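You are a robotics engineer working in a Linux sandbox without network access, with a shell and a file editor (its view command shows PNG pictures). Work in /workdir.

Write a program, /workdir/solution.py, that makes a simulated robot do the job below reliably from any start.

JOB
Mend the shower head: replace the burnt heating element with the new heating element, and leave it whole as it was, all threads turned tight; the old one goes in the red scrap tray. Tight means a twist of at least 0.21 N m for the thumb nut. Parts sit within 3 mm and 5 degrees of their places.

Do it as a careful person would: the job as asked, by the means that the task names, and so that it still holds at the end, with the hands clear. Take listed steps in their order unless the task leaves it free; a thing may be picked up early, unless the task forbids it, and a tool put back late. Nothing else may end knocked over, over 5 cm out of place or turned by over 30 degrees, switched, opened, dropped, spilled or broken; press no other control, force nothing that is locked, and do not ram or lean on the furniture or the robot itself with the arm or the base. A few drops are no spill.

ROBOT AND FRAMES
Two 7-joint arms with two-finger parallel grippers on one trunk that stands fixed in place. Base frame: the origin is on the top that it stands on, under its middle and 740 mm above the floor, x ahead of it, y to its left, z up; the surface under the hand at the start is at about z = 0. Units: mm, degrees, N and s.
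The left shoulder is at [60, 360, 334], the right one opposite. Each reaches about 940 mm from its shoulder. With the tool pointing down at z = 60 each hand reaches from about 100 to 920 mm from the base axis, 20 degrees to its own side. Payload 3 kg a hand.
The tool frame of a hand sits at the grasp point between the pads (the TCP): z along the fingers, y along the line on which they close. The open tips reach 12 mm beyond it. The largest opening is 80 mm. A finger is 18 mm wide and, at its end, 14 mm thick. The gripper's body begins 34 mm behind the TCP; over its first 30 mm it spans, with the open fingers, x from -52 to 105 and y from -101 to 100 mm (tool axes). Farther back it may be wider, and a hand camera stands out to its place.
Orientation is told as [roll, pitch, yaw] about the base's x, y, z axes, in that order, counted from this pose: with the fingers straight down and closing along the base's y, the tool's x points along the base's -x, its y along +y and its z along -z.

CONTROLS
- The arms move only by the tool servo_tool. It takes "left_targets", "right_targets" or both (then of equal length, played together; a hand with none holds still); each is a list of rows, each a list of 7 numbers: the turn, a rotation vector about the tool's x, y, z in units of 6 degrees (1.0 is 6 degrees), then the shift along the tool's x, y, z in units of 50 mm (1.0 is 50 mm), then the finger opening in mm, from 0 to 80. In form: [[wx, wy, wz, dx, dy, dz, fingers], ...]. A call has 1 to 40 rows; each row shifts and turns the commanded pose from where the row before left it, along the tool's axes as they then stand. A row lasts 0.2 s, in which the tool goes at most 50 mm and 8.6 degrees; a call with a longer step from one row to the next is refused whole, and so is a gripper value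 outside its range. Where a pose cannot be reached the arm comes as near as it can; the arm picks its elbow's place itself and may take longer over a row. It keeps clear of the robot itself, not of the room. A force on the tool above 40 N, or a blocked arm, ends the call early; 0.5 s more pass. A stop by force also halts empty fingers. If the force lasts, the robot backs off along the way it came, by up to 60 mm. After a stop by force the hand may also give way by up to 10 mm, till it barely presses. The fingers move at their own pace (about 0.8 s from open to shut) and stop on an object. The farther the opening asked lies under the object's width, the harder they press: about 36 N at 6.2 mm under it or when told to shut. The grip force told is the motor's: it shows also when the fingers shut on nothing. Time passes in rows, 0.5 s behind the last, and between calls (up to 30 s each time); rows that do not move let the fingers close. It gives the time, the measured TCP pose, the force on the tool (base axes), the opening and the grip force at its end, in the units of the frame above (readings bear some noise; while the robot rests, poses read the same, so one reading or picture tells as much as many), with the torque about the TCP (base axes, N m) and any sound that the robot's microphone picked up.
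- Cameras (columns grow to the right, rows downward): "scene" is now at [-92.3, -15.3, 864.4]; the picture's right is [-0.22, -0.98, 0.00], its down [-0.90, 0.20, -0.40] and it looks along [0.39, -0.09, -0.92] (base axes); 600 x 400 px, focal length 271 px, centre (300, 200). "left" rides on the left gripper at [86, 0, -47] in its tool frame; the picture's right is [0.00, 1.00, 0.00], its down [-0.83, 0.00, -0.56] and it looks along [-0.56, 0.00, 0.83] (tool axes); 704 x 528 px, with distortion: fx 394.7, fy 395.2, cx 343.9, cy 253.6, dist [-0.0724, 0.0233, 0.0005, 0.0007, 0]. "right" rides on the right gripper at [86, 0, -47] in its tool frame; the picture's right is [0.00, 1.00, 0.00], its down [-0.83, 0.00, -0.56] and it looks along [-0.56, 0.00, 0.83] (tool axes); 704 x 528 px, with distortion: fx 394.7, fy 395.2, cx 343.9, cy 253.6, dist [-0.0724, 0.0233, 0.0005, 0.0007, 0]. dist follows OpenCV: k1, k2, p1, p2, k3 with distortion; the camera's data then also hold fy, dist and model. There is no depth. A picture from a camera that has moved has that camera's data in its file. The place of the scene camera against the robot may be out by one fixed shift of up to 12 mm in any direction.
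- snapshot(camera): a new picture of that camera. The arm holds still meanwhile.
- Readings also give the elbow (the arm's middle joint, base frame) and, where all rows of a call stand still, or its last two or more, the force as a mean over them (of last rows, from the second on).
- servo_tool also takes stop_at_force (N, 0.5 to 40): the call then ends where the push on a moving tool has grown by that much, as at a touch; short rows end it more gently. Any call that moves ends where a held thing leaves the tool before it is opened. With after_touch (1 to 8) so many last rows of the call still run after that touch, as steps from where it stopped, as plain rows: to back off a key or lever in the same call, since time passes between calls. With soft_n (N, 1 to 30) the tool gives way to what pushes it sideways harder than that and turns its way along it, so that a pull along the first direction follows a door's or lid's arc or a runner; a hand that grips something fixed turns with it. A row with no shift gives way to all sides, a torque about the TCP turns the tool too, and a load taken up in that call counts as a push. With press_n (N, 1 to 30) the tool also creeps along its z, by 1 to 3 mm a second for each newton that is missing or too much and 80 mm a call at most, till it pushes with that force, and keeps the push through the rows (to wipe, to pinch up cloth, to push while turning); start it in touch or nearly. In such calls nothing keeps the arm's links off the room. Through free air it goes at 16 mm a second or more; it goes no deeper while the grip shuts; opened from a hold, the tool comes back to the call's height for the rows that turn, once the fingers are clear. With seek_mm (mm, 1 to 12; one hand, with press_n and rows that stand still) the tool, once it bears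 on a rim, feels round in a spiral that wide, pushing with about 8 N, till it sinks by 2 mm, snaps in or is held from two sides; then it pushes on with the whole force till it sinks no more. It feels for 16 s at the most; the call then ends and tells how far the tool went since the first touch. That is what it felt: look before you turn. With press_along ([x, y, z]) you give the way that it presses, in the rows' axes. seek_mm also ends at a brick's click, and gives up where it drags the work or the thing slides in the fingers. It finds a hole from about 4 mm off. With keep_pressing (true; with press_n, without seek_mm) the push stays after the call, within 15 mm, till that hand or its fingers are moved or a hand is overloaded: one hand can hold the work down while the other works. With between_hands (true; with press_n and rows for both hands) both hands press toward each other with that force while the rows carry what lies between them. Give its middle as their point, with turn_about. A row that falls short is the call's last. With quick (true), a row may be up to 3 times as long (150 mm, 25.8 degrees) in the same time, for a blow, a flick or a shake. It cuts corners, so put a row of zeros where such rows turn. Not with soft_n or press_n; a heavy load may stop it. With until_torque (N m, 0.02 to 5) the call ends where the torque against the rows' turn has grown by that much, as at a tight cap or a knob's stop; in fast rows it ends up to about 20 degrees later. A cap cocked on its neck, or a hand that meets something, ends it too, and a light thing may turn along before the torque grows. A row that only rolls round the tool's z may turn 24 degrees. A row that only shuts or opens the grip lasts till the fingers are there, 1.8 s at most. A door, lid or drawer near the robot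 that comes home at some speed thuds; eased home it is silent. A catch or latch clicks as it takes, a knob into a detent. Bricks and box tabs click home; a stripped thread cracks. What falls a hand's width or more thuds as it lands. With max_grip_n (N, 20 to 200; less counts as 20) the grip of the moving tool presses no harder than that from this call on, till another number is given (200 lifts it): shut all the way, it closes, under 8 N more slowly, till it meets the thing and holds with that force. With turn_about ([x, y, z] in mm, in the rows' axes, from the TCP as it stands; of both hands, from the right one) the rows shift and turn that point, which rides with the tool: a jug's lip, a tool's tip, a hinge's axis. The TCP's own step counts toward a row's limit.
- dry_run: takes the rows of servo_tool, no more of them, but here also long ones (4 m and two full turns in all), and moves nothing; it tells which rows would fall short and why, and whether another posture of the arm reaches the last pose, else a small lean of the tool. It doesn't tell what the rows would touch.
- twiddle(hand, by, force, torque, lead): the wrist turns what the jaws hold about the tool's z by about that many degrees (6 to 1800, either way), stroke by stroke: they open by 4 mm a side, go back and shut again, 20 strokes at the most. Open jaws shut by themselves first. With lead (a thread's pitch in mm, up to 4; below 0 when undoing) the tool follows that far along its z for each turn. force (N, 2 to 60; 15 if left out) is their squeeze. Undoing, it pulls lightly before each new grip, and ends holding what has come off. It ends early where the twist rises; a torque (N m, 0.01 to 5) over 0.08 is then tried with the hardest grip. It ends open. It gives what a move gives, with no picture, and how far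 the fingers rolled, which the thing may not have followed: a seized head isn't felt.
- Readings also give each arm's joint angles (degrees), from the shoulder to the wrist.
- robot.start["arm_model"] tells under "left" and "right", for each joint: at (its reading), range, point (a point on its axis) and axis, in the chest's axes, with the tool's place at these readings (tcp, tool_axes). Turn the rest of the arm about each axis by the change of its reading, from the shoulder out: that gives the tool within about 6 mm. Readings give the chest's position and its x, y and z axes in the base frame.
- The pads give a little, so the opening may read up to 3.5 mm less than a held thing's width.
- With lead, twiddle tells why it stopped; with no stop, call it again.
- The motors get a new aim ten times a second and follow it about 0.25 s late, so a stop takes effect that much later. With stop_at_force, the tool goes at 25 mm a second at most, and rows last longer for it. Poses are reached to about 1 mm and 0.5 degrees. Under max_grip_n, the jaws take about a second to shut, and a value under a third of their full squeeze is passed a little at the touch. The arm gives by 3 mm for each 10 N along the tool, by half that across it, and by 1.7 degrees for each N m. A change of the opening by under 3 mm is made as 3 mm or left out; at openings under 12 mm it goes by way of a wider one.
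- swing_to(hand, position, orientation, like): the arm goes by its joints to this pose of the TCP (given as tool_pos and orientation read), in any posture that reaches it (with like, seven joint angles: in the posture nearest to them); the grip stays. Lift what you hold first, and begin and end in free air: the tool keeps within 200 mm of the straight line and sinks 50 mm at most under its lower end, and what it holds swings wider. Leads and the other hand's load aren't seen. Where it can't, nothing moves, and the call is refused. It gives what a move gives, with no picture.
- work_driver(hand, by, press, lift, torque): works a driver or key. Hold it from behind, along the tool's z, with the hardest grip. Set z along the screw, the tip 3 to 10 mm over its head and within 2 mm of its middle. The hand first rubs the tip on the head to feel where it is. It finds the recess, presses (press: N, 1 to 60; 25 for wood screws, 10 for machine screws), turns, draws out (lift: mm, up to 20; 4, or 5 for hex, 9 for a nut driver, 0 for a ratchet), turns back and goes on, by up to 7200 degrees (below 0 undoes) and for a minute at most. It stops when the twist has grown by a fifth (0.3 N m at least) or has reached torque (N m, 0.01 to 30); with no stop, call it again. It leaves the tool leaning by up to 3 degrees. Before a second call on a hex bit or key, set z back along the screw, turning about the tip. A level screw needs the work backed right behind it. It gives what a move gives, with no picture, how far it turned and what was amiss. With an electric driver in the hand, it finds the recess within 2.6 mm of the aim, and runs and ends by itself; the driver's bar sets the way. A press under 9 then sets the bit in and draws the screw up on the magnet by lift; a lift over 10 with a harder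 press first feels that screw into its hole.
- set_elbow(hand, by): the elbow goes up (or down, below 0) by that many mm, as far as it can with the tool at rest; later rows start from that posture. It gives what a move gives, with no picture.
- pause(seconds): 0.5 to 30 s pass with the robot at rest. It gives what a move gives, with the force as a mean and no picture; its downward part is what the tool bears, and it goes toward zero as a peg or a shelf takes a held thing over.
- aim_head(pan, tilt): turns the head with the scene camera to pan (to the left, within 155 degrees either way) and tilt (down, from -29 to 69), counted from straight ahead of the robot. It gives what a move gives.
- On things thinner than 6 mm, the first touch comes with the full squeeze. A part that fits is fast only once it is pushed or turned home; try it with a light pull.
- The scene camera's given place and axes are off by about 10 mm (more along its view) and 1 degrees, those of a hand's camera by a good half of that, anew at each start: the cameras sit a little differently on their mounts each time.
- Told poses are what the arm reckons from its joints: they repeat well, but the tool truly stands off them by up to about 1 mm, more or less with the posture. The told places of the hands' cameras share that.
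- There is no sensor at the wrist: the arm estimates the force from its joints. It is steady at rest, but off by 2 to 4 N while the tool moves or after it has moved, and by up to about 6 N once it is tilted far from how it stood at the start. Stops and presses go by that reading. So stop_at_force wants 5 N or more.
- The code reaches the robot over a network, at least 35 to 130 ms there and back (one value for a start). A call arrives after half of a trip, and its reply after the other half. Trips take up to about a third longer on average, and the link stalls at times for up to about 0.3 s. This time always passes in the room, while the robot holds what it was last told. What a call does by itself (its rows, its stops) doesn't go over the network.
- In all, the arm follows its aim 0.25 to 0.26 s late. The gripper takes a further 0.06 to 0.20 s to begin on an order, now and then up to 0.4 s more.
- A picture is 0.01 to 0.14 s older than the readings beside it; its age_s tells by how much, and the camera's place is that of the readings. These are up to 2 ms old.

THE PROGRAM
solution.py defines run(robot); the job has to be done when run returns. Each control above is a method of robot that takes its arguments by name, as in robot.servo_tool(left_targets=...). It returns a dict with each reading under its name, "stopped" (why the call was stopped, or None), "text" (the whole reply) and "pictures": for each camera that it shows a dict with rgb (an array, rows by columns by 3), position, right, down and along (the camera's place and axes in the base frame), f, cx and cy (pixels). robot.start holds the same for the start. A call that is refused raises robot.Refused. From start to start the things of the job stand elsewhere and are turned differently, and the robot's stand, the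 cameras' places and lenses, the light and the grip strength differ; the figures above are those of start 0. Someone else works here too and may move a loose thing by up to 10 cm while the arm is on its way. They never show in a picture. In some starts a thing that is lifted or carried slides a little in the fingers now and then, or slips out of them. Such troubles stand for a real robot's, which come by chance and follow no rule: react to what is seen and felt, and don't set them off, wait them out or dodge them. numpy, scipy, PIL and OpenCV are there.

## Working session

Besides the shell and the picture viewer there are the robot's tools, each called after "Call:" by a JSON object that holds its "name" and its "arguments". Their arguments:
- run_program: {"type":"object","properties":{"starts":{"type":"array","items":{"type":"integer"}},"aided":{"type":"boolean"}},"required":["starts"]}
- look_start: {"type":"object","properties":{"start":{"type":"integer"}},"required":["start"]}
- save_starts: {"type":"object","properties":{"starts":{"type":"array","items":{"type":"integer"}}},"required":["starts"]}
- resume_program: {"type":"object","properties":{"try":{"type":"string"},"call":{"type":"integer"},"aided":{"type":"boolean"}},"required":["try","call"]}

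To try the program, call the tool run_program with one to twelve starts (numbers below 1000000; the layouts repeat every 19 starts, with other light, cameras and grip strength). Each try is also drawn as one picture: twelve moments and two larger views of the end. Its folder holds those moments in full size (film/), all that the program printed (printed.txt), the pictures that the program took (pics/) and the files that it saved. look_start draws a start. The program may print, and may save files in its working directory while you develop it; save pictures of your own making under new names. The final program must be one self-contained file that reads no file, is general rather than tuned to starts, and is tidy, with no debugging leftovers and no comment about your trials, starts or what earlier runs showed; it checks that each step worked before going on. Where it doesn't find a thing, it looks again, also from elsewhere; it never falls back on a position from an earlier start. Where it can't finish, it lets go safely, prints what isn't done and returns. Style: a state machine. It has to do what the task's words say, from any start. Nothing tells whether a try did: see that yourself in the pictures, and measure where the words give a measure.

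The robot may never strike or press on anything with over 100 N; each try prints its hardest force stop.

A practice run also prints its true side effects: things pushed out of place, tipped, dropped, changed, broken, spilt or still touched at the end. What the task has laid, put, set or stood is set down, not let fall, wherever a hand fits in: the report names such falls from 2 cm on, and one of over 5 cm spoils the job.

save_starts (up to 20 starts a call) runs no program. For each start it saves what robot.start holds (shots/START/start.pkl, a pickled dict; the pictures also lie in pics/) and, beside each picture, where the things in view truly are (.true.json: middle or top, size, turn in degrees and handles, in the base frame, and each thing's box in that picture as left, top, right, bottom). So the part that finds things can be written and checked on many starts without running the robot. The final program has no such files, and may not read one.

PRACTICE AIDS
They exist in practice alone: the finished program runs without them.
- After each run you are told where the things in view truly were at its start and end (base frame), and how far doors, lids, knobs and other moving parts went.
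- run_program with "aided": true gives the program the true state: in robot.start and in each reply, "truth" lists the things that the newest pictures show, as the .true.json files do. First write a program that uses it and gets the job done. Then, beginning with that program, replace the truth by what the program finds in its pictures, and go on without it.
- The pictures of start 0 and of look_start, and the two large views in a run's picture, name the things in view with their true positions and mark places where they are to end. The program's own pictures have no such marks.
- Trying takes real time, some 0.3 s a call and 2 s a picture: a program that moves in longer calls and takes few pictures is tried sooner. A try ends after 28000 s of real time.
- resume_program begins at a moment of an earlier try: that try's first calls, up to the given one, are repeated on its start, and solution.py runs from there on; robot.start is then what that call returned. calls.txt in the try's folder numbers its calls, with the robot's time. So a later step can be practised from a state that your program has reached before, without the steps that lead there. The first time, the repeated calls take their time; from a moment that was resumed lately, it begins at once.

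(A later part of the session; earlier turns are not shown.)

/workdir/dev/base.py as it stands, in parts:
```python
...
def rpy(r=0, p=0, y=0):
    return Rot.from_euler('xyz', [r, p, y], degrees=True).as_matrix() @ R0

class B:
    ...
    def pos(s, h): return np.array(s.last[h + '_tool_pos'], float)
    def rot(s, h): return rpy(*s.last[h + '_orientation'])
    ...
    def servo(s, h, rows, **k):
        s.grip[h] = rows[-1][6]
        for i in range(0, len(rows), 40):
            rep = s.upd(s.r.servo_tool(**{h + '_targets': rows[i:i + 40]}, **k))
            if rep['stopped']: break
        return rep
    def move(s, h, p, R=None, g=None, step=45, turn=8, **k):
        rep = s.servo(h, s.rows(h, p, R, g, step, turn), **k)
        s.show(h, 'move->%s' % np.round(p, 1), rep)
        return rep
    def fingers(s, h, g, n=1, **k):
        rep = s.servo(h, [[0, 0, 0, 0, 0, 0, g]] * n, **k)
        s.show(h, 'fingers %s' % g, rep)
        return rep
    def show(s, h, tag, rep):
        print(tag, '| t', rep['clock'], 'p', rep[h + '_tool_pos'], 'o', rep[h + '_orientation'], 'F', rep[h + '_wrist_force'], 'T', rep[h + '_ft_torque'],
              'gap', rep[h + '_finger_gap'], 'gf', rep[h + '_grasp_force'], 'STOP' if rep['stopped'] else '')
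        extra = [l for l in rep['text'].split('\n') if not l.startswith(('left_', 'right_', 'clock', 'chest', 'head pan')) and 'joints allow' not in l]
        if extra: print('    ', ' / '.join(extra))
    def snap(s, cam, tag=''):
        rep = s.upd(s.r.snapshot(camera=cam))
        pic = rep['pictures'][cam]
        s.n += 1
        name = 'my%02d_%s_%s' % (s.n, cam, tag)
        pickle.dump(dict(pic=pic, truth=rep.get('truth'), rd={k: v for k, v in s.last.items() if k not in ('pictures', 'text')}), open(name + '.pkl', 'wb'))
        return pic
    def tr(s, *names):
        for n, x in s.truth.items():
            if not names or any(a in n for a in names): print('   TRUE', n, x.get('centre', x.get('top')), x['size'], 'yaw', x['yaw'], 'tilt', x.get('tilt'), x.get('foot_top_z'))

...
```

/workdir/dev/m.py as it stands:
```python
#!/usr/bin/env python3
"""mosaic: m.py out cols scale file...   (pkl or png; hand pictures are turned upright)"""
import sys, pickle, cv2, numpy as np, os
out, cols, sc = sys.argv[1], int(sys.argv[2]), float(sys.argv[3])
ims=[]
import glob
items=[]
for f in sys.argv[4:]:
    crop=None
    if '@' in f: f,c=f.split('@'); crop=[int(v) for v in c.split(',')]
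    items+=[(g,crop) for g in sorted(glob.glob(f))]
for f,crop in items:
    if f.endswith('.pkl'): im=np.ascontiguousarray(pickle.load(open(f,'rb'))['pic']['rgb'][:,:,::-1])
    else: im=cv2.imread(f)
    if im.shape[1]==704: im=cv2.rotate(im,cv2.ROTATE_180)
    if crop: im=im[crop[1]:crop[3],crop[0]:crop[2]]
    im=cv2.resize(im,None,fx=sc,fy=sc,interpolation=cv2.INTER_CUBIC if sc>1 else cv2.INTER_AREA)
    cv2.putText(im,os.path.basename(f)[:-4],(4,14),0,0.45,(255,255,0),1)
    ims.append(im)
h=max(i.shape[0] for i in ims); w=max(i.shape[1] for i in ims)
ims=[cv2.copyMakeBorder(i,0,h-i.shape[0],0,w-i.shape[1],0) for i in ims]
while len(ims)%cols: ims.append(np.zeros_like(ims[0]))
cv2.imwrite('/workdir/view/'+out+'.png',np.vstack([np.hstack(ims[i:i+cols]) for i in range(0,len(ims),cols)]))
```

```bash
cd /workdir; cut -c1-170 runs/007_start0/printed.txt | head -16;  dev/m.py a 3 0.85 runs/007_start0/my0[2-9]*.pkl
```

```text
move->[270.  40. 240.] | t 309.4 p [271.0, 40.2, 239.9] o [-0.1, 46.9, -56.5] F [1.8, 0.1, -1.7] T [0.15, 0.07, 0.31] gap 49.5 gf 0.1 
move->[270.  40. 190.] | t 310.6 p [269.4, 40.1, 189.9] o [-0.1, 47.1, -57.0] F [1.7, -1.5, 1.4] T [-0.01, 0.04, 0.24] gap 49.5 gf 0.1 
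move->[270.  40. 130.] | t 311.7 p [269.3, 39.8, 184.9] o [-0.1, 47.0, -57.1] F [2.4, -1.9, -1.9] T [0.23, 0.22, 0.33] gap 49.5 gf 0.0 
     left hand out of reach, approached as far as the arm can: row 2 (row 2: the arm would meet the other arm; short by 5.0 mm and 0.0 degrees)
move->[269.3  39.8 186.4] | t 312.5 p [269.7, 40.0, 186.0] o [-0.1, 47.0, -56.6] F [1.2, 0.2, 0.1] T [-0.06, 0.09, 0.31] gap 49.5 gf 0.0 
fingers 0 | t 314.1 p [270.2, 40.3, 186.7] o [-0.1, 47.0, -56.5] F [1.6, 2.4, -1.0] T [-0.01, -0.07, 0.31] gap 7.3 gf 36.3 
move->[270.  40. 215.] | t 315.3 p [270.2, 40.3, 186.7] o [-0.2, 46.9, -56.6] F [0.8, 1.3, -1.2] T [-0.09, 0.01, 0.36] gap 7.3 gf 36.5 STOP
     stops so far: 1, the hardest at 49 N / stopped in row 3 (left hand): the force on the tool passed its limit at 49 N (the readings are from after the stop); the comma
   TRUE filter screen [270.0, 40.0, 126.0] [80.0, 80.0, 16.0] yaw -90.0 tilt 0 [118.0, 134.0]
move->[520. 260. 215.] | t 316.4 p [270.3, 40.5, 186.6] o [-1.5, 46.8, -56.7] F [1.6, -2.3, 0.2] T [0.08, 0.06, 0.27] gap 7.3 gf 36.1 STOP
     stops so far: 2, the hardest at 49 N / stopped in row 2 (left hand): the force on the tool passed its limit at 40 N (the readings are from after the stop); the comma
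move->[520. 260.  40.] | t 317.3 p [270.4, 40.6, 186.6] o [-2.6, 46.7, -57.1] F [1.2, -2.0, 1.0] T [-0.12, 0.12, 0.2] gap 7.3 gf 35.7 STOP
     stops so far: 3, the hardest at 49 N / stopped in row 2 (left hand): the force on the tool passed its limit at 40 N (the readings are from after the stop); the comma
move->[520. 260.  10.] | t 318.3 p [270.4, 40.6, 186.6] o [-2.7, 46.7, -57.0] F [0.8, -2.0, 1.2] T [-0.11, 0.08, 0.27] gap 7.3 gf 36.1 STOP
     stops so far: 3, the hardest at 49 N / stopped in row 2 (left hand): the force on the tool changed by as much as was asked; the commanded pose now lies on the row's 
fingers 50 | t 319.5 p [270.4, 40.6, 186.5] o [-2.7, 46.7, -56.8] F [2.2, -0.9, -0.4] T [-0.02, 0.17, 0.35] gap 50.4 gf 0.0 
```

View /workdir/view/a.png

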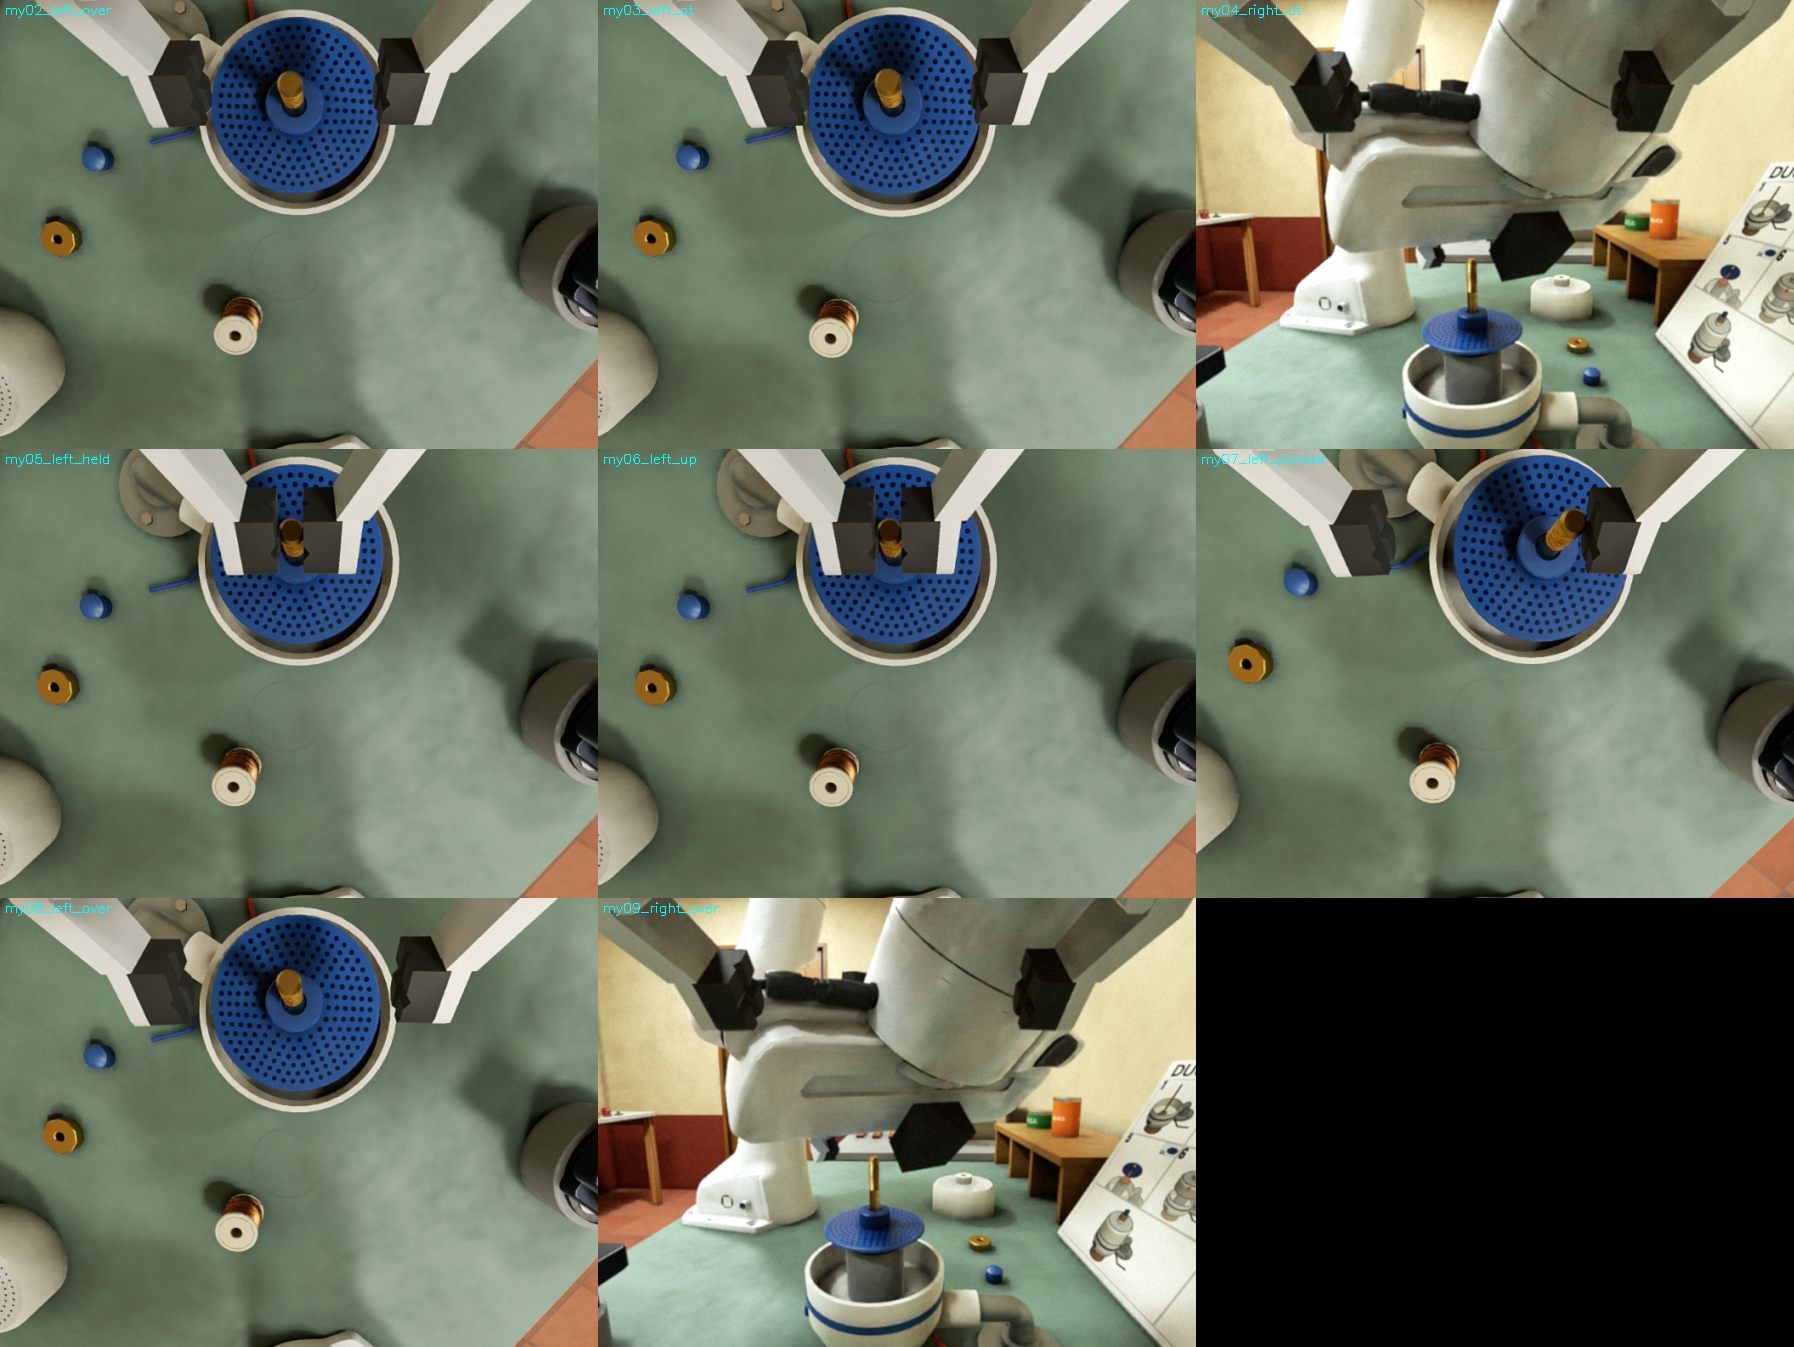

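```bash
cd /workdir; python3 - <<'EOF'
s=open('dev/base.py').read()
s=s.replace("""        s.show(h, 'move->%s' % np.round(p, 1), rep)
""","""        if k or rep['stopped'] or 'reach' in rep['text'] or 'heard' in rep['text']: s.show(h, 'move->%s' % np.round(p, 1), rep)
        if 'out of reach' in rep['text'] or (rep['stopped'] and 'stop_at_force' not in k): raise SystemExit
""")
s=s.replace("if extra: print('    ', ' / '.join(extra))","if extra: print('    ', ' / '.join(extra)[:110])")
open('dev/base.py','w').write(s)
EOF
cat > dev/e6.py <<'EOF'
def run(robot):
    b = B(robot)
    H = np.array([270., 40, 0])
    b.move('right', [330, -250, 400], rpy(0,-20,60))
    b.move('right', [430, -450, 400], rpy(0,0,0))
    R = rpy(0, 47, -56.7)
    R2 = rpy(0, 47, -20)
    def take(name, z, P, g, zlow, gap=1.5):
        b.move('left', H + [0,0,220], R, g=g)
        b.move('left', H + [0,0,190], R)
        b.snap('left', name + '_over')
        b.tr('filter', 'wash', 'seal', 'ring', 'chamber', 'burnt')
        b.move('left', H + [0,0,z + 10], R, step=8, stop_at_force=8)
        b.move('left', H + [0,0,z], R, step=4, stop_at_force=6)
        b.move('left', b.pos('left') + [0,0,gap], R)
        b.snap('left', name + '_at')
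        b.fingers('left', 0, max_grip_n=200)
        b.snap('left', name + '_held')
        b.move('left', H + [0,0,230], R, step=10)
        b.snap('left', name + '_up')
        b.tr('filter', 'wash', 'seal', 'ring', 'chamber', 'burnt')
        b.move('left', P + [0,0,230], R2)
        b.move('left', P + [0,0,zlow + 25], R2)
        b.move('left', P + [0,0,zlow], R2, step=5, stop_at_force=6)
        b.fingers('left', g)
        b.move('left', P + [0,0,90], R2)
        b.snap('left', name + '_parked')
        b.move('left', P + [0,0,230], R2)
    take('filter', 130, np.array([290., 420, 0]), 50, 10)
    take('washer', 118, np.array([300., 300, 0]), 60, 10)
    take('chamber', 100, np.array([200., 150, 0]), 66, 25, 0)
    b.move('left', H + [0,0,220], R, g=60)
    b.move('left', H + [0,0,190], R)
    b.snap('left', 'over')
    b.tr('filter', 'wash', 'seal', 'ring', 'chamber', 'burnt')
EOF
sed -i 's/np.array(\[290., 420, 0\])/np.array([500., 250, 0])/; s/np.array(\[300., 300, 0\])/np.array([310., 300, 0])/; s/np.array(\[200., 150, 0\])/np.array([270., 400, 0])/' dev/e6.py; sed -i 's/\[500., 250, 0\]/[380., 530, 0]/' dev/e6.py
cat dev/base.py dev/e6.py > solution.py
```

```text
(no output)
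```

Call:
{"name": "resume_program", "arguments": {"try": "006_start0", "call": 75, "aided": true}}

```text
start 0: the program ran to its end; ended at 353 s after 33 calls; force stops 1, the hardest at 40 N; side effects: du seal is still touched; picture: runs/008_start0/film.png
truly, at the start (base frame, mm): heating element middle [227.0, 206.0, 21.0], turned -1.0 degrees; spray head middle [270.0, 40.0, 120.0], turned -90.0 degrees; thumb nut middle [270.0, 40.0, 158.0], turned -90.0 degrees; end cap middle [270.0, 40.0, 175.0], turned -90.0 degrees; scrap top [320.0, -260.0, 4.0], turned -90.0 degrees; washer tin middle [640.0, 500.0, 159.0], turned -90.0 degrees; putty tin middle [640.0, -480.0, 146.0], turned -90.0 degrees; shower leaflet middle [619.0, 53.0, 133.0], turned -91.0 degrees
truly, at the end (base frame, mm): heating element middle [227.0, 206.0, 21.0], turned -1.0 degrees; heating chamber middle [324.0, 230.0, 24.0], turned 178.0 degrees; seal ring middle [306.0, 301.0, 38.0], turned -44.0 degrees; filter screen middle [379.0, 531.0, 8.0], turned -53.0 degrees; spray head middle [400.0, 379.0, 32.0], turned -68.0 degrees; thumb nut middle [400.0, 230.0, 6.0], turned 67.0 degrees; end cap middle [400.0, 149.0, 9.0], turned -90.0 degrees; burnt heating element middle [270.0, 40.0, 83.0], turned -90.0 degrees; putty tin middle [640.0, -480.0, 146.0], turned -90.0 degrees; shower leaflet middle [619.0, 53.0, 133.0], turned -91.0 degrees
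: the force on the tool changed by as much as was asked; the commanded pose now li
fingers 0 | t 320.9 p [270.4, 40.0, 137.3] o [0.0, 47.0, -57.0] F [0.8, -0.9, 0.0] T [-0.06, -0.04, 0.21] gap 23.4 gf 35.7 
   TRUE heating chamber [270.0, 40.0, 86.0] [47.0, 47.0, 47.0] yaw -90.0 tilt 0 [62.0, 109.0]
   TRUE filter screen [269.0, 40.0, 218.0] [80.0, 80.0, 16.0] yaw -89.0 tilt 0 [210.0, 227.0]
   TRUE seal ring [270.0, 40.0, 114.0] [38.0, 38.0, 9.0] yaw -90.0 tilt 0 [109.0, 118.0]
move->[380. 530.  10.] | t 330.2 p [380.7, 529.3, 34.5] o [-0.6, 46.7, -20.5] F [1.2, -0.4, 1.7] T [-0.29, 0.04, 0.37] gap 23.4 gf 36.0 STOP
     stopped in row 2 (left hand): the force on the tool changed by as much as was asked; the commanded pose now li
fingers 50 | t 332.2 p [379.4, 530.8, 33.9] o [-0.6, 46.7, -20.5] F [3.5, -1.1, -0.4] T [0.03, 0.26, 0.34] gap 50.4 gf 0.1 
   TRUE heating chamber [270.0, 40.0, 86.0] [47.0, 47.0, 47.0] yaw -90.0 tilt 0 [62.0, 109.0]
   TRUE filter screen [379.0, 531.0, 8.0] [80.0, 80.0, 16.0] yaw -53.0 tilt 0 [0.0, 16.0]
   TRUE seal ring [270.0, 40.0, 114.0] [38.0, 38.0, 9.0] yaw -90.0 tilt 0 [109.0, 118.0]
   TRUE washer tin [640.0, 500.0, 159.0] [58.0, 58.0, 85.0] yaw -90.0 tilt 0 [116.0, 201.0]
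move->[270.  40. 128.] | t 341.9 p [270.3, 39.6, 128.5] o [-0.3, 46.9, -57.2] F [1.2, -1.2, -0.1] T [0.12, 0.01, 0.23] gap 60.4 gf 0.0 
move->[270.  40. 118.] | t 343.1 p [269.7, 40.2, 117.4] o [-0.3, 46.9, -56.7] F [1.1, 0.7, 1.3] T [-0.05, 0.02, 0.18] gap 60.4 gf 0.0 
fingers 0 | t 345.8 p [270.4, 40.3, 120.6] o [0.0, 47.2, -56.9] F [0.7, 1.2, 4.8] T [-0.03, 0.04, 0.35] gap 43.0 gf 35.5 
   TRUE heating chamber [270.0, 39.0, 194.0] [47.0, 47.0, 47.0] yaw -87.0 tilt 1 [170.0, 219.0]
   TRUE filter screen [379.0, 531.0, 8.0] [80.0, 80.0, 16.0] yaw -53.0 tilt 0 [0.0, 16.0]
   TRUE seal ring [270.0, 39.0, 222.0] [38.0, 38.0, 9.0] yaw -87.0 tilt 1 [217.0, 227.0]
   TRUE washer tin [640.0, 500.0, 159.0] [58.0, 58.0, 85.0] yaw -90.0 tilt 0 [116.0, 201.0]
   TRUE burnt heating element [270.0, 40.0, 83.0] [35.0, 35.0, 42.0] yaw -90.0 tilt 0 [62.0, 104.0]
move->[310. 300. 230.] | t 350.8 p [310.1, 299.9, 229.4] o [0.1, 46.6, -20.1] F [0.6, 0.2, -1.1] T [0.13, 0.11, 0.32] gap 31.3 gf 33.1 
     heard: thud
move->[310. 300.  35.] | t 352.7 p [309.2, 300.2, 45.0] o [0.6, 47.8, -19.4] F [1.3, -0.7, 0.1] T [-0.07, -0.01, 0.44] gap 31.3 gf 32.9 STOP
     stops so far: 1, the hardest at 40 N / stopped in row 5 (left hand): the force on the tool passed its limit at
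```

```bash
cd /workdir; grep -v 'washer tin' runs/008_start0/printed.txt | cut -c1-170 | head -40;  dev/m.py a 5 0.9 runs/008_start0/my*.pkl@150,0,550,330
```

```text
   TRUE heating chamber [270.0, 40.0, 86.0] [47.0, 47.0, 47.0] yaw -90.0 tilt 0 [62.0, 109.0]
   TRUE filter screen [270.0, 40.0, 126.0] [80.0, 80.0, 16.0] yaw -90.0 tilt 0 [118.0, 134.0]
move->[270.  40. 140.] | t 317.0 p [270.6, 40.3, 139.9] o [-0.1, 47.0, -56.3] F [0.4, -0.4, 0.7] T [-0.16, -0.18, 0.27] gap 49.5 gf 0.0 
move->[270.  40. 130.] | t 318.3 p [270.6, 40.0, 135.8] o [0.0, 47.0, -56.5] F [1.4, -0.1, 1.9] T [-0.17, 0.0, 0.26] gap 49.5 gf 0.0 STOP
     stopped in row 3 (left hand): the force on the tool changed by as much as was asked; the commanded pose now li
fingers 0 | t 320.9 p [270.4, 40.0, 137.3] o [0.0, 47.0, -57.0] F [0.8, -0.9, 0.0] T [-0.06, -0.04, 0.21] gap 23.4 gf 35.7 
   TRUE heating chamber [270.0, 40.0, 86.0] [47.0, 47.0, 47.0] yaw -90.0 tilt 0 [62.0, 109.0]
   TRUE filter screen [269.0, 40.0, 218.0] [80.0, 80.0, 16.0] yaw -89.0 tilt 0 [210.0, 227.0]
   TRUE seal ring [270.0, 40.0, 114.0] [38.0, 38.0, 9.0] yaw -90.0 tilt 0 [109.0, 118.0]
move->[380. 530.  10.] | t 330.2 p [380.7, 529.3, 34.5] o [-0.6, 46.7, -20.5] F [1.2, -0.4, 1.7] T [-0.29, 0.04, 0.37] gap 23.4 gf 36.0 STOP
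     stopped in row 2 (left hand): the force on the tool changed by as much as was asked; the commanded pose now li
fingers 50 | t 332.2 p [379.4, 530.8, 33.9] o [-0.6, 46.7, -20.5] F [3.5, -1.1, -0.4] T [0.03, 0.26, 0.34] gap 50.4 gf 0.1 
   TRUE heating chamber [270.0, 40.0, 86.0] [47.0, 47.0, 47.0] yaw -90.0 tilt 0 [62.0, 109.0]
   TRUE filter screen [379.0, 531.0, 8.0] [80.0, 80.0, 16.0] yaw -53.0 tilt 0 [0.0, 16.0]
   TRUE seal ring [270.0, 40.0, 114.0] [38.0, 38.0, 9.0] yaw -90.0 tilt 0 [109.0, 118.0]
move->[270.  40. 128.] | t 341.9 p [270.3, 39.6, 128.5] o [-0.3, 46.9, -57.2] F [1.2, -1.2, -0.1] T [0.12, 0.01, 0.23] gap 60.4 gf 0.0 
move->[270.  40. 118.] | t 343.1 p [269.7, 40.2, 117.4] o [-0.3, 46.9, -56.7] F [1.1, 0.7, 1.3] T [-0.05, 0.02, 0.18] gap 60.4 gf 0.0 
fingers 0 | t 345.8 p [270.4, 40.3, 120.6] o [0.0, 47.2, -56.9] F [0.7, 1.2, 4.8] T [-0.03, 0.04, 0.35] gap 43.0 gf 35.5 
   TRUE heating chamber [270.0, 39.0, 194.0] [47.0, 47.0, 47.0] yaw -87.0 tilt 1 [170.0, 219.0]
   TRUE filter screen [379.0, 531.0, 8.0] [80.0, 80.0, 16.0] yaw -53.0 tilt 0 [0.0, 16.0]
   TRUE seal ring [270.0, 39.0, 222.0] [38.0, 38.0, 9.0] yaw -87.0 tilt 1 [217.0, 227.0]
   TRUE burnt heating element [270.0, 40.0, 83.0] [35.0, 35.0, 42.0] yaw -90.0 tilt 0 [62.0, 104.0]
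move->[310. 300. 230.] | t 350.8 p [310.1, 299.9, 229.4] o [0.1, 46.6, -20.1] F [0.6, 0.2, -1.1] T [0.13, 0.11, 0.32] gap 31.3 gf 33.1 
     heard: thud
move->[310. 300.  35.] | t 352.7 p [309.2, 300.2, 45.0] o [0.6, 47.8, -19.4] F [1.3, -0.7, 0.1] T [-0.07, -0.01, 0.44] gap 31.3 gf 32.9 STOP
     stops so far: 1, the hardest at 40 N / stopped in row 5 (left hand): the force on the tool passed its limit at
```

View /workdir/view/a.png

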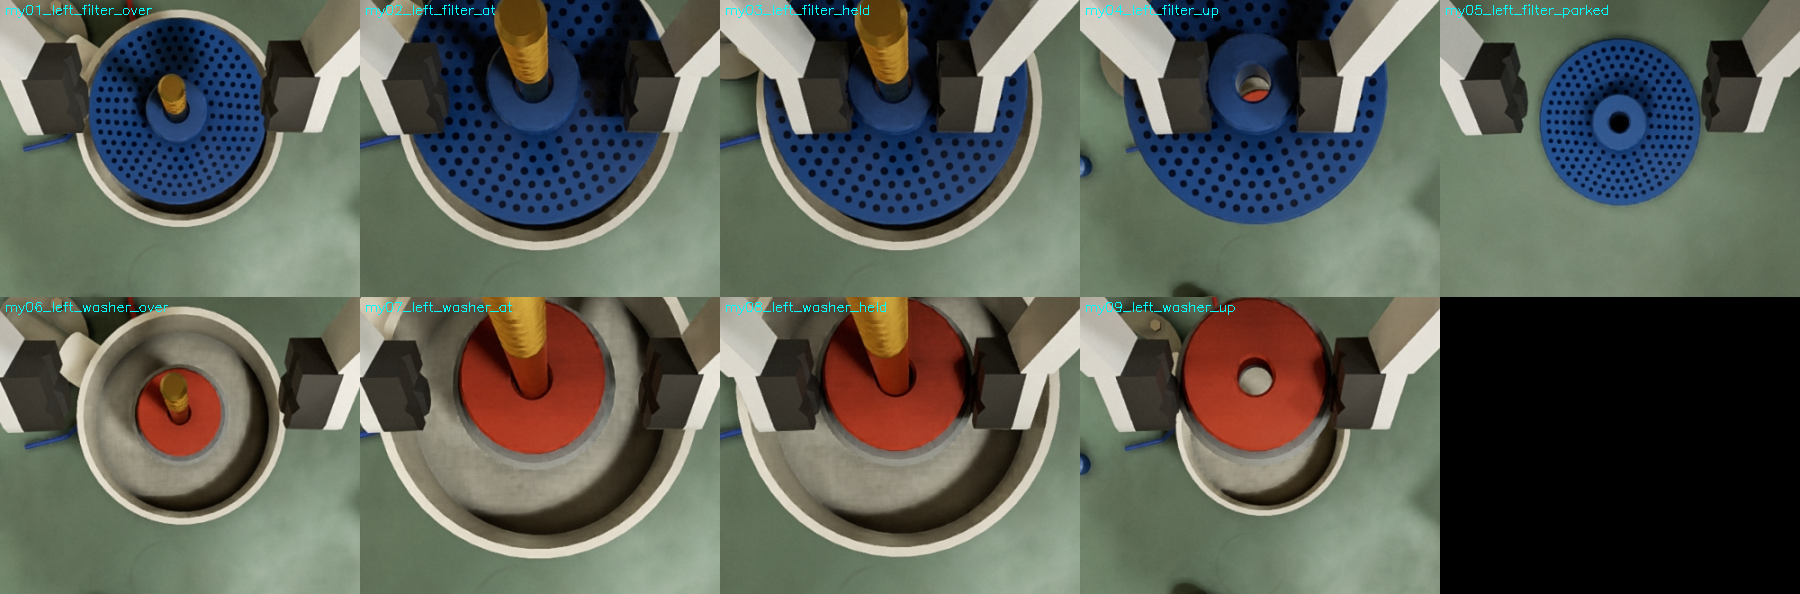

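```bash
cd /workdir; cat > dev/e7.py <<'EOF'
def run(robot):
    b = B(robot)
    h = 'right'
    H = np.array([270., 40, 0])
    b.move('left', [330, 200, 350])
    b.move('left', [380, 450, 400])
    b.move('right', [380, -150, 380], rpy(0,0,60))
    R = rpy(0, 47, 62.3)
    def take(name, z, P, g, zlow, grip=200):
        R2 = rpy(0, 47, math.degrees(math.atan2(P[1] + 360, P[0] - 60)))
        b.move(h, H + [0,0,220], R, g=g)
        b.snap(h, name + '_over')
        b.move(h, H + [0,0,z + 10], R, step=10)
        b.move(h, H + [0,0,z], R, step=4, stop_at_force=6)
        b.snap(h, name + '_at')
        b.fingers(h, 0, max_grip_n=grip)
        b.snap(h, name + '_held')
        b.move(h, H + [0,0,250], R, step=12)
        b.snap(h, name + '_up')
        b.tr(name)
        b.move(h, P + [0,0,250], R2)
        b.move(h, P + [0,0,zlow + 15], R2)
        b.move(h, P + [0,0,zlow - 8], R2, step=5, stop_at_force=6)
        b.fingers(h, g)
        b.move(h, P + [0,0,110], R2)
        b.snap(h, name + '_parked')
        b.tr(name)
        b.move(h, P + [0,0,220], R2)
    take('filter', 137, np.array([400., -420, 0]), 50, 19)
    take('seal', 125.5, np.array([380., -540, 0]), 56, 16.5, 20)
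    take('chamber', 100, np.array([260., -580, 0]), 62, 38)
    take('burnt', 98, np.array([320., -260, 0]), 52, 40)
EOF
cat dev/base.py dev/e7.py > solution.py
```

```text
(no output)
```

Call:
{"name": "resume_program", "arguments": {"try": "006_start0", "call": 75, "aided": true}}

```text
start 0: the program ran to its end; ended at 327 s after 14 calls; force stops 1, the hardest at 40 N; side effects: du screen is still touched; picture: runs/009_start0/film.png
truly, at the start (base frame, mm): heating element middle [227.0, 206.0, 21.0], turned -1.0 degrees; spray head middle [270.0, 40.0, 120.0], turned -90.0 degrees; thumb nut middle [270.0, 40.0, 158.0], turned -90.0 degrees; end cap middle [270.0, 40.0, 175.0], turned -90.0 degrees; scrap top [320.0, -260.0, 4.0], turned -90.0 degrees; washer tin middle [640.0, 500.0, 159.0], turned -90.0 degrees; putty tin middle [640.0, -480.0, 146.0], turned -90.0 degrees; shower leaflet middle [619.0, 53.0, 133.0], turned -91.0 degrees
truly, at the end (base frame, mm): heating element middle [227.0, 206.0, 21.0], turned -1.0 degrees; heating chamber middle [269.0, 40.0, 86.0], turned -91.0 degrees; seal ring middle [269.0, 40.0, 114.0], turned -91.0 degrees; filter screen middle [399.0, -420.0, 33.0], turned -169.0 degrees; spray head middle [400.0, 380.0, 32.0], turned -68.0 degrees; thumb nut middle [400.0, 230.0, 6.0], turned 67.0 degrees; end cap middle [400.0, 149.0, 9.0], turned -90.0 degrees; scrap top [320.0, -260.0, 4.0], turned -90.0 degrees; red scrap tray middle [320.0, -260.0, 14.0], turned -90.0 degrees; washer tin middle [640.0, 500.0, 159.0], turned -90.0 degrees; grease tin middle [640.0, 630.0, 139.0], turned -90.0 degrees
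move->[270.  40. 137.] | t 317.8 p [269.6, 40.7, 136.9] o [0.3, 46.9, 62.4] F [-0.6, 1.0, -0.4] T [0.27, -0.07, 0.21] gap 49.9 gf 0.0 
fingers 0 | t 319.1 p [270.0, 40.6, 137.0] o [0.3, 46.8, 62.4] F [-0.3, 0.8, -0.4] T [0.26, -0.08, 0.22] gap 22.6 gf 36.2 
   TRUE filter screen [269.0, 39.0, 239.0] [80.0, 80.0, 16.0] yaw -96.0 tilt 0 [231.0, 248.0]
move->[ 400. -420.   34.] | t 327.4 p [399.6, -420.1, 43.8] o [0.1, 47.4, -9.8] F [-0.7, -0.7, -0.4] T [0.34, 0.22, -0.07] gap 22.6 gf 36.0 STOP
     stops so far: 1, the hardest at 40 N / stopped in row 5 (right hand): the force on the tool passed its limit a
```

```bash
cd /workdir; grep -v 'washer tin' runs/009_start0/printed.txt | grep -v 'stopped in' | cut -c1-170 | head -12;  dev/m.py a 5 0.9 runs/009_start0/my0[6-9]*.pkl@150,0,550,330 runs/009_start0/my[12]*.pkl@150,0,550,330
```

```text
move->[270.  40. 137.] | t 317.8 p [269.6, 40.7, 136.9] o [0.3, 46.9, 62.4] F [-0.6, 1.0, -0.4] T [0.27, -0.07, 0.21] gap 49.9 gf 0.0 
fingers 0 | t 319.1 p [270.0, 40.6, 137.0] o [0.3, 46.8, 62.4] F [-0.3, 0.8, -0.4] T [0.26, -0.08, 0.22] gap 22.6 gf 36.2 
   TRUE filter screen [269.0, 39.0, 239.0] [80.0, 80.0, 16.0] yaw -96.0 tilt 0 [231.0, 248.0]
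move->[ 400. -420.   34.] | t 327.4 p [399.6, -420.1, 43.8] o [0.1, 47.4, -9.8] F [-0.7, -0.7, -0.4] T [0.34, 0.22, -0.07] gap 22.6 gf 36.0 STOPTraceback (most recent call last):
  File "/workdir/dev/m.py", line 20, in <module>
    h=max(i.shape[0] for i in ims); w=max(i.shape[1] for i in ims)
ValueError: max() iterable argument is empty
```

View /workdir/view/a.png

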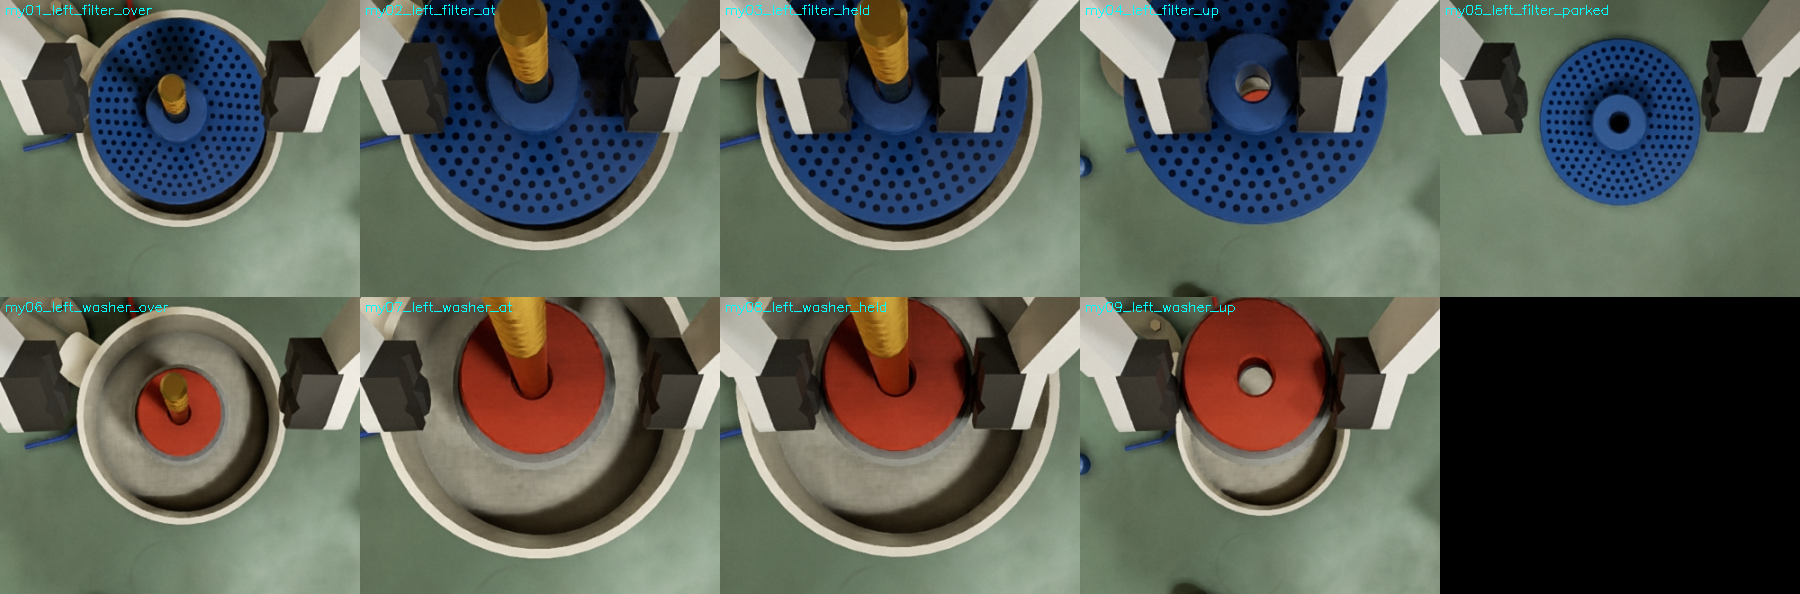

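```bash
cd /workdir; cat > dev/e8.py <<'EOF'
def run(robot):
    b = B(robot)
    h = 'right'
    b.move('left', [330, 200, 350])
    b.move('left', [380, 450, 400])
    b.move('right', [380, -300, 380], rpy(0,0,0), g=0)
    P = np.array([260., -560, 0])
    for t in (0, 20, 30, 40, 47, 55, 65):
        R = rpy(0, t, -45)
        Q = P if t > 25 else np.array([330., -630, 0])
        b.move(h, Q + [0,0,90], R)
        b.move(h, Q + [0,0,5], R, step=5, stop_at_force=6)
        print(t, 'expected', 12*math.cos(math.radians(t)) + 9*math.sin(math.radians(t)))
        b.move(h, Q + [0,0,90], R)
EOF
cat dev/base.py dev/e8.py > solution.py; dev/m.py a 2 1.2 runs/009_start0/film/11*.png runs/008_start0/film/11*.png
```

```text
(no output)
```

View /workdir/view/a.png

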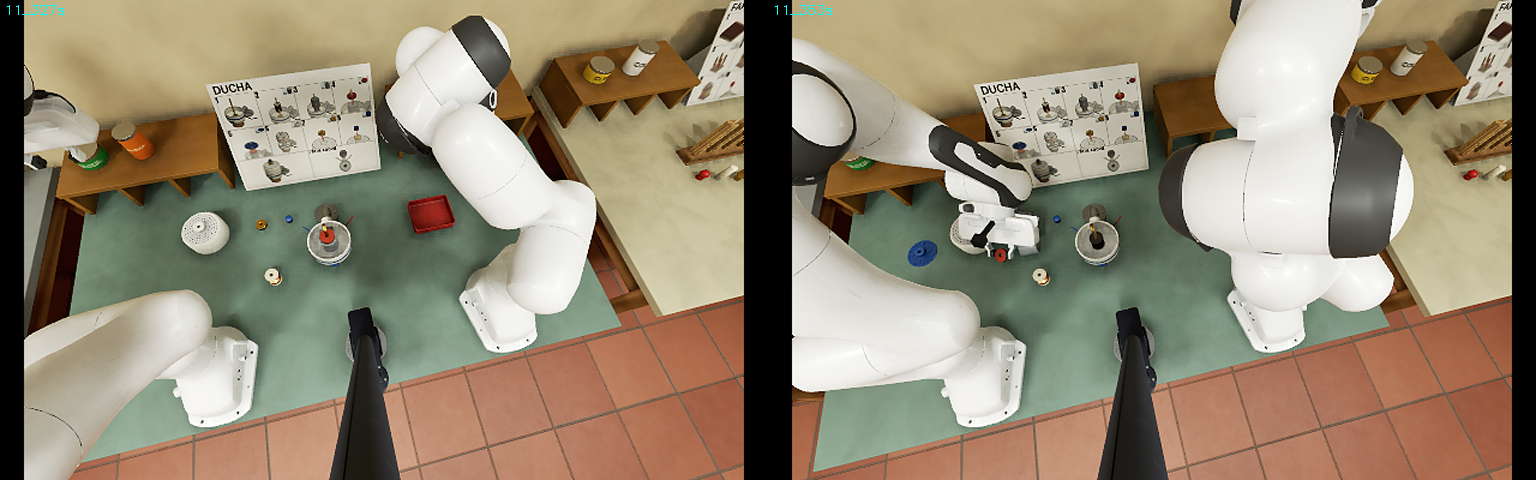

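Call:
{"name": "resume_program", "arguments": {"try": "006_start0", "call": 75}}

```text
start 0: the program ran to its end; ended at 358 s after 24 calls; force stops 1, the hardest at 40 N; side effects: none; picture: runs/010_start0/film.png
truly, at the start (base frame, mm): heating element middle [227.0, 206.0, 21.0], turned -1.0 degrees; spray head middle [270.0, 40.0, 120.0], turned -90.0 degrees; thumb nut middle [270.0, 40.0, 158.0], turned -90.0 degrees; end cap middle [270.0, 40.0, 175.0], turned -90.0 degrees; scrap top [320.0, -260.0, 4.0], turned -90.0 degrees; washer tin middle [640.0, 500.0, 159.0], turned -90.0 degrees; putty tin middle [640.0, -480.0, 146.0], turned -90.0 degrees; shower leaflet middle [619.0, 53.0, 133.0], turned -91.0 degrees
truly, at the end (base frame, mm): heating element middle [227.0, 206.0, 21.0], turned -1.0 degrees; filter screen middle [270.0, 40.0, 126.0], turned -90.0 degrees; spray head middle [400.0, 380.0, 32.0], turned -68.0 degrees; thumb nut middle [400.0, 230.0, 6.0], turned 67.0 degrees; end cap middle [400.0, 149.0, 9.0], turned -90.0 degrees; scrap top [320.0, -260.0, 4.0], turned -90.0 degrees; red scrap tray middle [320.0, -260.0, 14.0], turned -90.0 degrees; washer tin middle [640.0, 500.0, 159.0], turned -90.0 degrees; grease tin middle [640.0, 630.0, 139.0], turned -90.0 degrees
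move->[ 330. -630.    5.] | t 320.5 p [331.0, -628.6, 12.4] o [-0.1, 0.0, -45.0] F [0.6, -0.6, 1.1] T [0.21, 0.07, 0.08] gap 0.0 gf 28.0 STOP
     stopped in row 18 (right hand): the force on the tool changed by as much as was asked; the commanded pose now 
0 expected 12.0
move->[ 330. -630.    5.] | t 326.8 p [330.4, -630.0, 14.6] o [0.0, 19.9, -44.7] F [-1.0, -1.9, -0.1] T [0.14, 0.07, 0.07] gap 0.0 gf 28.1 STOP
     stopped in row 17 (right hand): the force on the tool changed by as much as was asked; the commanded pose now 
20 expected 14.35449273936192
move->[ 260. -560.    5.] | t 333.1 p [259.8, -560.1, 15.3] o [0.1, 30.3, -44.7] F [-0.2, -0.9, -1.3] T [0.06, 0.13, -0.03] gap 0.3 gf 0.1 STOP
     stops so far: 1, the hardest at 40 N / stopped in row 18 (right hand): the force on the tool passed its limit 
30 expected 14.892304845413264
move->[ 260. -560.    5.] | t 339.3 p [259.2, -560.2, 15.1] o [-0.2, 40.0, -45.1] F [-0.2, -0.4, -0.2] T [0.17, 0.12, 0.03] gap 0.1 gf 0.8 STOP
     stops so far: 1, the hardest at 40 N / stopped in row 18 (right hand): the force on the tool changed by as muc
40 expected 14.97762180460659
move->[ 260. -560.    5.] | t 345.4 p [260.5, -560.7, 15.0] o [-0.2, 46.9, -45.0] F [-1.5, -2.6, -1.1] T [0.29, 0.22, -0.24] gap 0.0 gf 0.1 STOP
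     stops so far: 1, the hardest at 40 N / stopped in row 18 (right hand): the force on the tool changed by as muc
47 expected 14.766163635322515
move->[ 260. -560.    5.] | t 351.3 p [260.2, -560.0, 16.9] o [-0.4, 55.0, -45.2] F [-0.7, -1.5, -0.8] T [0.22, 0.28, -0.18] gap 0.0 gf 0.0 STOP
     stops so far: 1, the hardest at 40 N / stopped in row 16 (right hand): the force on the tool changed by as muc
55 expected 14.25528563481348
move->[ 260. -560.    5.] | t 356.8 p [260.0, -559.7, 28.3] o [0.5, 65.0, -44.7] F [-1.3, -1.7, -1.8] T [0.21, 0.39, -0.19] gap 0.0 gf 0.2 STOP
     stops so far: 1, the hardest at 40 N / stopped in row 14 (right hand): the force on the tool changed by as muc
65 expected 13.228189224218243
```

```bash
cd /workdir; python3 - <<'EOF'
s=open('dev/e7.py').read()
s=s.replace("[400., -420, 0]","[320., -420, 0]").replace("[380., -540, 0]","[310., -530, 0]").replace("[260., -580, 0]","[200., -620, 0]")
s=s.replace("step=5, stop_at_force=6","step=2.5, stop_at_force=6").replace("zlow + 15","zlow + 8")
s+='''
    b.move(h, H + [0,0,230], R, g=52)
    b.snap(h, 'empty')
    for d in ([.5,0,0],[.5,0,0],[.5,0,0],[-.5,0,0],[-.5,0,0],[0,.5,0],[0,.5,0],[0,-1,0],[0,0,-10],[0,0,-10],[0,0,20],[0,0,0]):
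        rep = b.servo(h, [[0,0,0,*(b.rot(h).T @ np.array(d) / 50), 52]])
        print(d, rep[h+'_tool_pos'], rep[h+'_orientation'])
'''
open('dev/e7.py','w').write(s)
EOF
cat dev/base.py dev/e7.py > solution.py
```

```text
(no output)
```

Call:
{"name": "resume_program", "arguments": {"try": "006_start0", "call": 75, "aided": true}}

```text
start 0: the program ran to its end; ended at 349 s after 30 calls; force stops 1, the hardest at 49 N; side effects: du chamber is still touched; du seal is still touched; picture: runs/011_start0/film.png
truly, at the start (base frame, mm): heating element middle [227.0, 206.0, 21.0], turned -1.0 degrees; spray head middle [270.0, 40.0, 120.0], turned -90.0 degrees; thumb nut middle [270.0, 40.0, 158.0], turned -90.0 degrees; end cap middle [270.0, 40.0, 175.0], turned -90.0 degrees; scrap top [320.0, -260.0, 4.0], turned -90.0 degrees; washer tin middle [640.0, 500.0, 159.0], turned -90.0 degrees; putty tin middle [640.0, -480.0, 146.0], turned -90.0 degrees; shower leaflet middle [619.0, 53.0, 133.0], turned -91.0 degrees
truly, at the end (base frame, mm): heating element middle [227.0, 206.0, 21.0], turned -1.0 degrees; heating chamber middle [312.0, -531.0, 24.0], turned 172.0 degrees; seal ring middle [310.0, -529.0, 52.0], turned 168.0 degrees; filter screen middle [320.0, -420.0, 8.0], turned -172.0 degrees; spray head middle [400.0, 380.0, 32.0], turned -68.0 degrees; thumb nut middle [400.0, 230.0, 6.0], turned 67.0 degrees; end cap middle [400.0, 149.0, 9.0], turned -90.0 degrees; burnt heating element middle [270.0, 40.0, 83.0], turned -90.0 degrees; scrap top [320.0, -260.0, 4.0], turned -90.0 degrees; red scrap tray middle [320.0, -260.0, 14.0], turned -90.0 degrees; putty tin middle [640.0, -480.0, 146.0], turned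 -90.0 degrees; washer tin middle [640.0, 500.0, 159.0], turned -90.0 degrees; grease tin middle [640.0, 630.0, 139.0], turned -90.0 degrees
move->[270.  40. 137.] | t 317.8 p [269.6, 40.7, 136.9] o [0.3, 46.9, 62.4] F [-0.6, 1.0, -0.4] T [0.27, -0.07, 0.21] gap 49.9 gf 0.0 
fingers 0 | t 319.1 p [270.0, 40.6, 137.0] o [0.3, 46.8, 62.4] F [-0.3, 0.8, -0.4] T [0.26, -0.08, 0.22] gap 22.6 gf 36.2 
   TRUE filter screen [269.0, 39.0, 239.0] [80.0, 80.0, 16.0] yaw -96.0 tilt 0 [231.0, 248.0]
move->[ 320. -420.   11.] | t 328.2 p [320.8, -420.5, 18.9] o [-0.1, 47.1, -13.2] F [-0.3, -0.1, -2.0] T [0.4, 0.48, 0.03] gap 22.6 gf 36.4 STOP
     stopped in row 5 (right hand): the force on the tool changed by as much as was asked; the commanded pose now l
fingers 50 | t 329.4 p [320.8, -420.6, 18.9] o [-0.1, 47.1, -13.2] F [-0.3, 0.0, -2.4] T [0.36, 0.47, 0.06] gap 49.6 gf 0.1 
   TRUE filter screen [320.0, -420.0, 8.0] [80.0, 80.0, 16.0] yaw -172.0 tilt 0 [0.0, 16.0]
move->[270.   40.  125.5] | t 338.7 p [270.1, 40.1, 125.6] o [-0.1, 46.9, 62.2] F [-1.7, 0.8, -1.8] T [0.21, -0.23, 0.26] gap 55.6 gf 0.0 
fingers 0 | t 340.6 p [270.1, 39.7, 125.5] o [-0.3, 47.3, 62.1] F [-0.7, 1.0, -0.6] T [0.27, -0.14, 0.16] gap 34.9 gf 17.1 
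   TRUE seal ring [269.0, 39.0, 238.0] [38.0, 38.0, 9.0] yaw -92.0 tilt 1 [233.0, 242.0]
move->[ 310.  -530.    24.5] | t 348.9 p [310.3, -529.7, 61.7] o [-0.1, 47.6, -34.2] F [0.2, -1.2, 3.7] T [0.24, 0.21, -0.12] gap 34.6 gf 21.5 STOP
     stops so far: 1, the hardest at 49 N / stopped in row 5 (right hand): the force on the tool passed its limit a
```

```bash
cd /workdir; grep -v 'washer tin' runs/011_start0/printed.txt | grep -v 'stopped in' | cut -c1-150 | head -20;  dev/m.py a 5 0.9 runs/011_start0/my0[6-9]*.pkl@150,0,550,330 runs/011_start0/my[12]*.pkl@150,0,550,330
```

```text
move->[270.  40. 137.] | t 317.8 p [269.6, 40.7, 136.9] o [0.3, 46.9, 62.4] F [-0.6, 1.0, -0.4] T [0.27, -0.07, 0.21] gap 49.9 gf 0.0 
fingers 0 | t 319.1 p [270.0, 40.6, 137.0] o [0.3, 46.8, 62.4] F [-0.3, 0.8, -0.4] T [0.26, -0.08, 0.22] gap 22.6 gf 36.2 
   TRUE filter screen [269.0, 39.0, 239.0] [80.0, 80.0, 16.0] yaw -96.0 tilt 0 [231.0, 248.0]
move->[ 320. -420.   11.] | t 328.2 p [320.8, -420.5, 18.9] o [-0.1, 47.1, -13.2] F [-0.3, -0.1, -2.0] T [0.4, 0.48, 0.03] gap 22.6 gf 36.4 STOP
fingers 50 | t 329.4 p [320.8, -420.6, 18.9] o [-0.1, 47.1, -13.2] F [-0.3, 0.0, -2.4] T [0.36, 0.47, 0.06] gap 49.6 gf 0.1 
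   TRUE filter screen [320.0, -420.0, 8.0] [80.0, 80.0, 16.0] yaw -172.0 tilt 0 [0.0, 16.0]
move->[270.   40.  125.5] | t 338.7 p [270.1, 40.1, 125.6] o [-0.1, 46.9, 62.2] F [-1.7, 0.8, -1.8] T [0.21, -0.23, 0.26] gap 55.6 gf 0.0 
fingers 0 | t 340.6 p [270.1, 39.7, 125.5] o [-0.3, 47.3, 62.1] F [-0.7, 1.0, -0.6] T [0.27, -0.14, 0.16] gap 34.9 gf 17.1 
   TRUE seal ring [269.0, 39.0, 238.0] [38.0, 38.0, 9.0] yaw -92.0 tilt 1 [233.0, 242.0]
move->[ 310.  -530.    24.5] | t 348.9 p [310.3, -529.7, 61.7] o [-0.1, 47.6, -34.2] F [0.2, -1.2, 3.7] T [0.24, 0.21, -0.12] gap 34.6 gf 21.5 STOP
```

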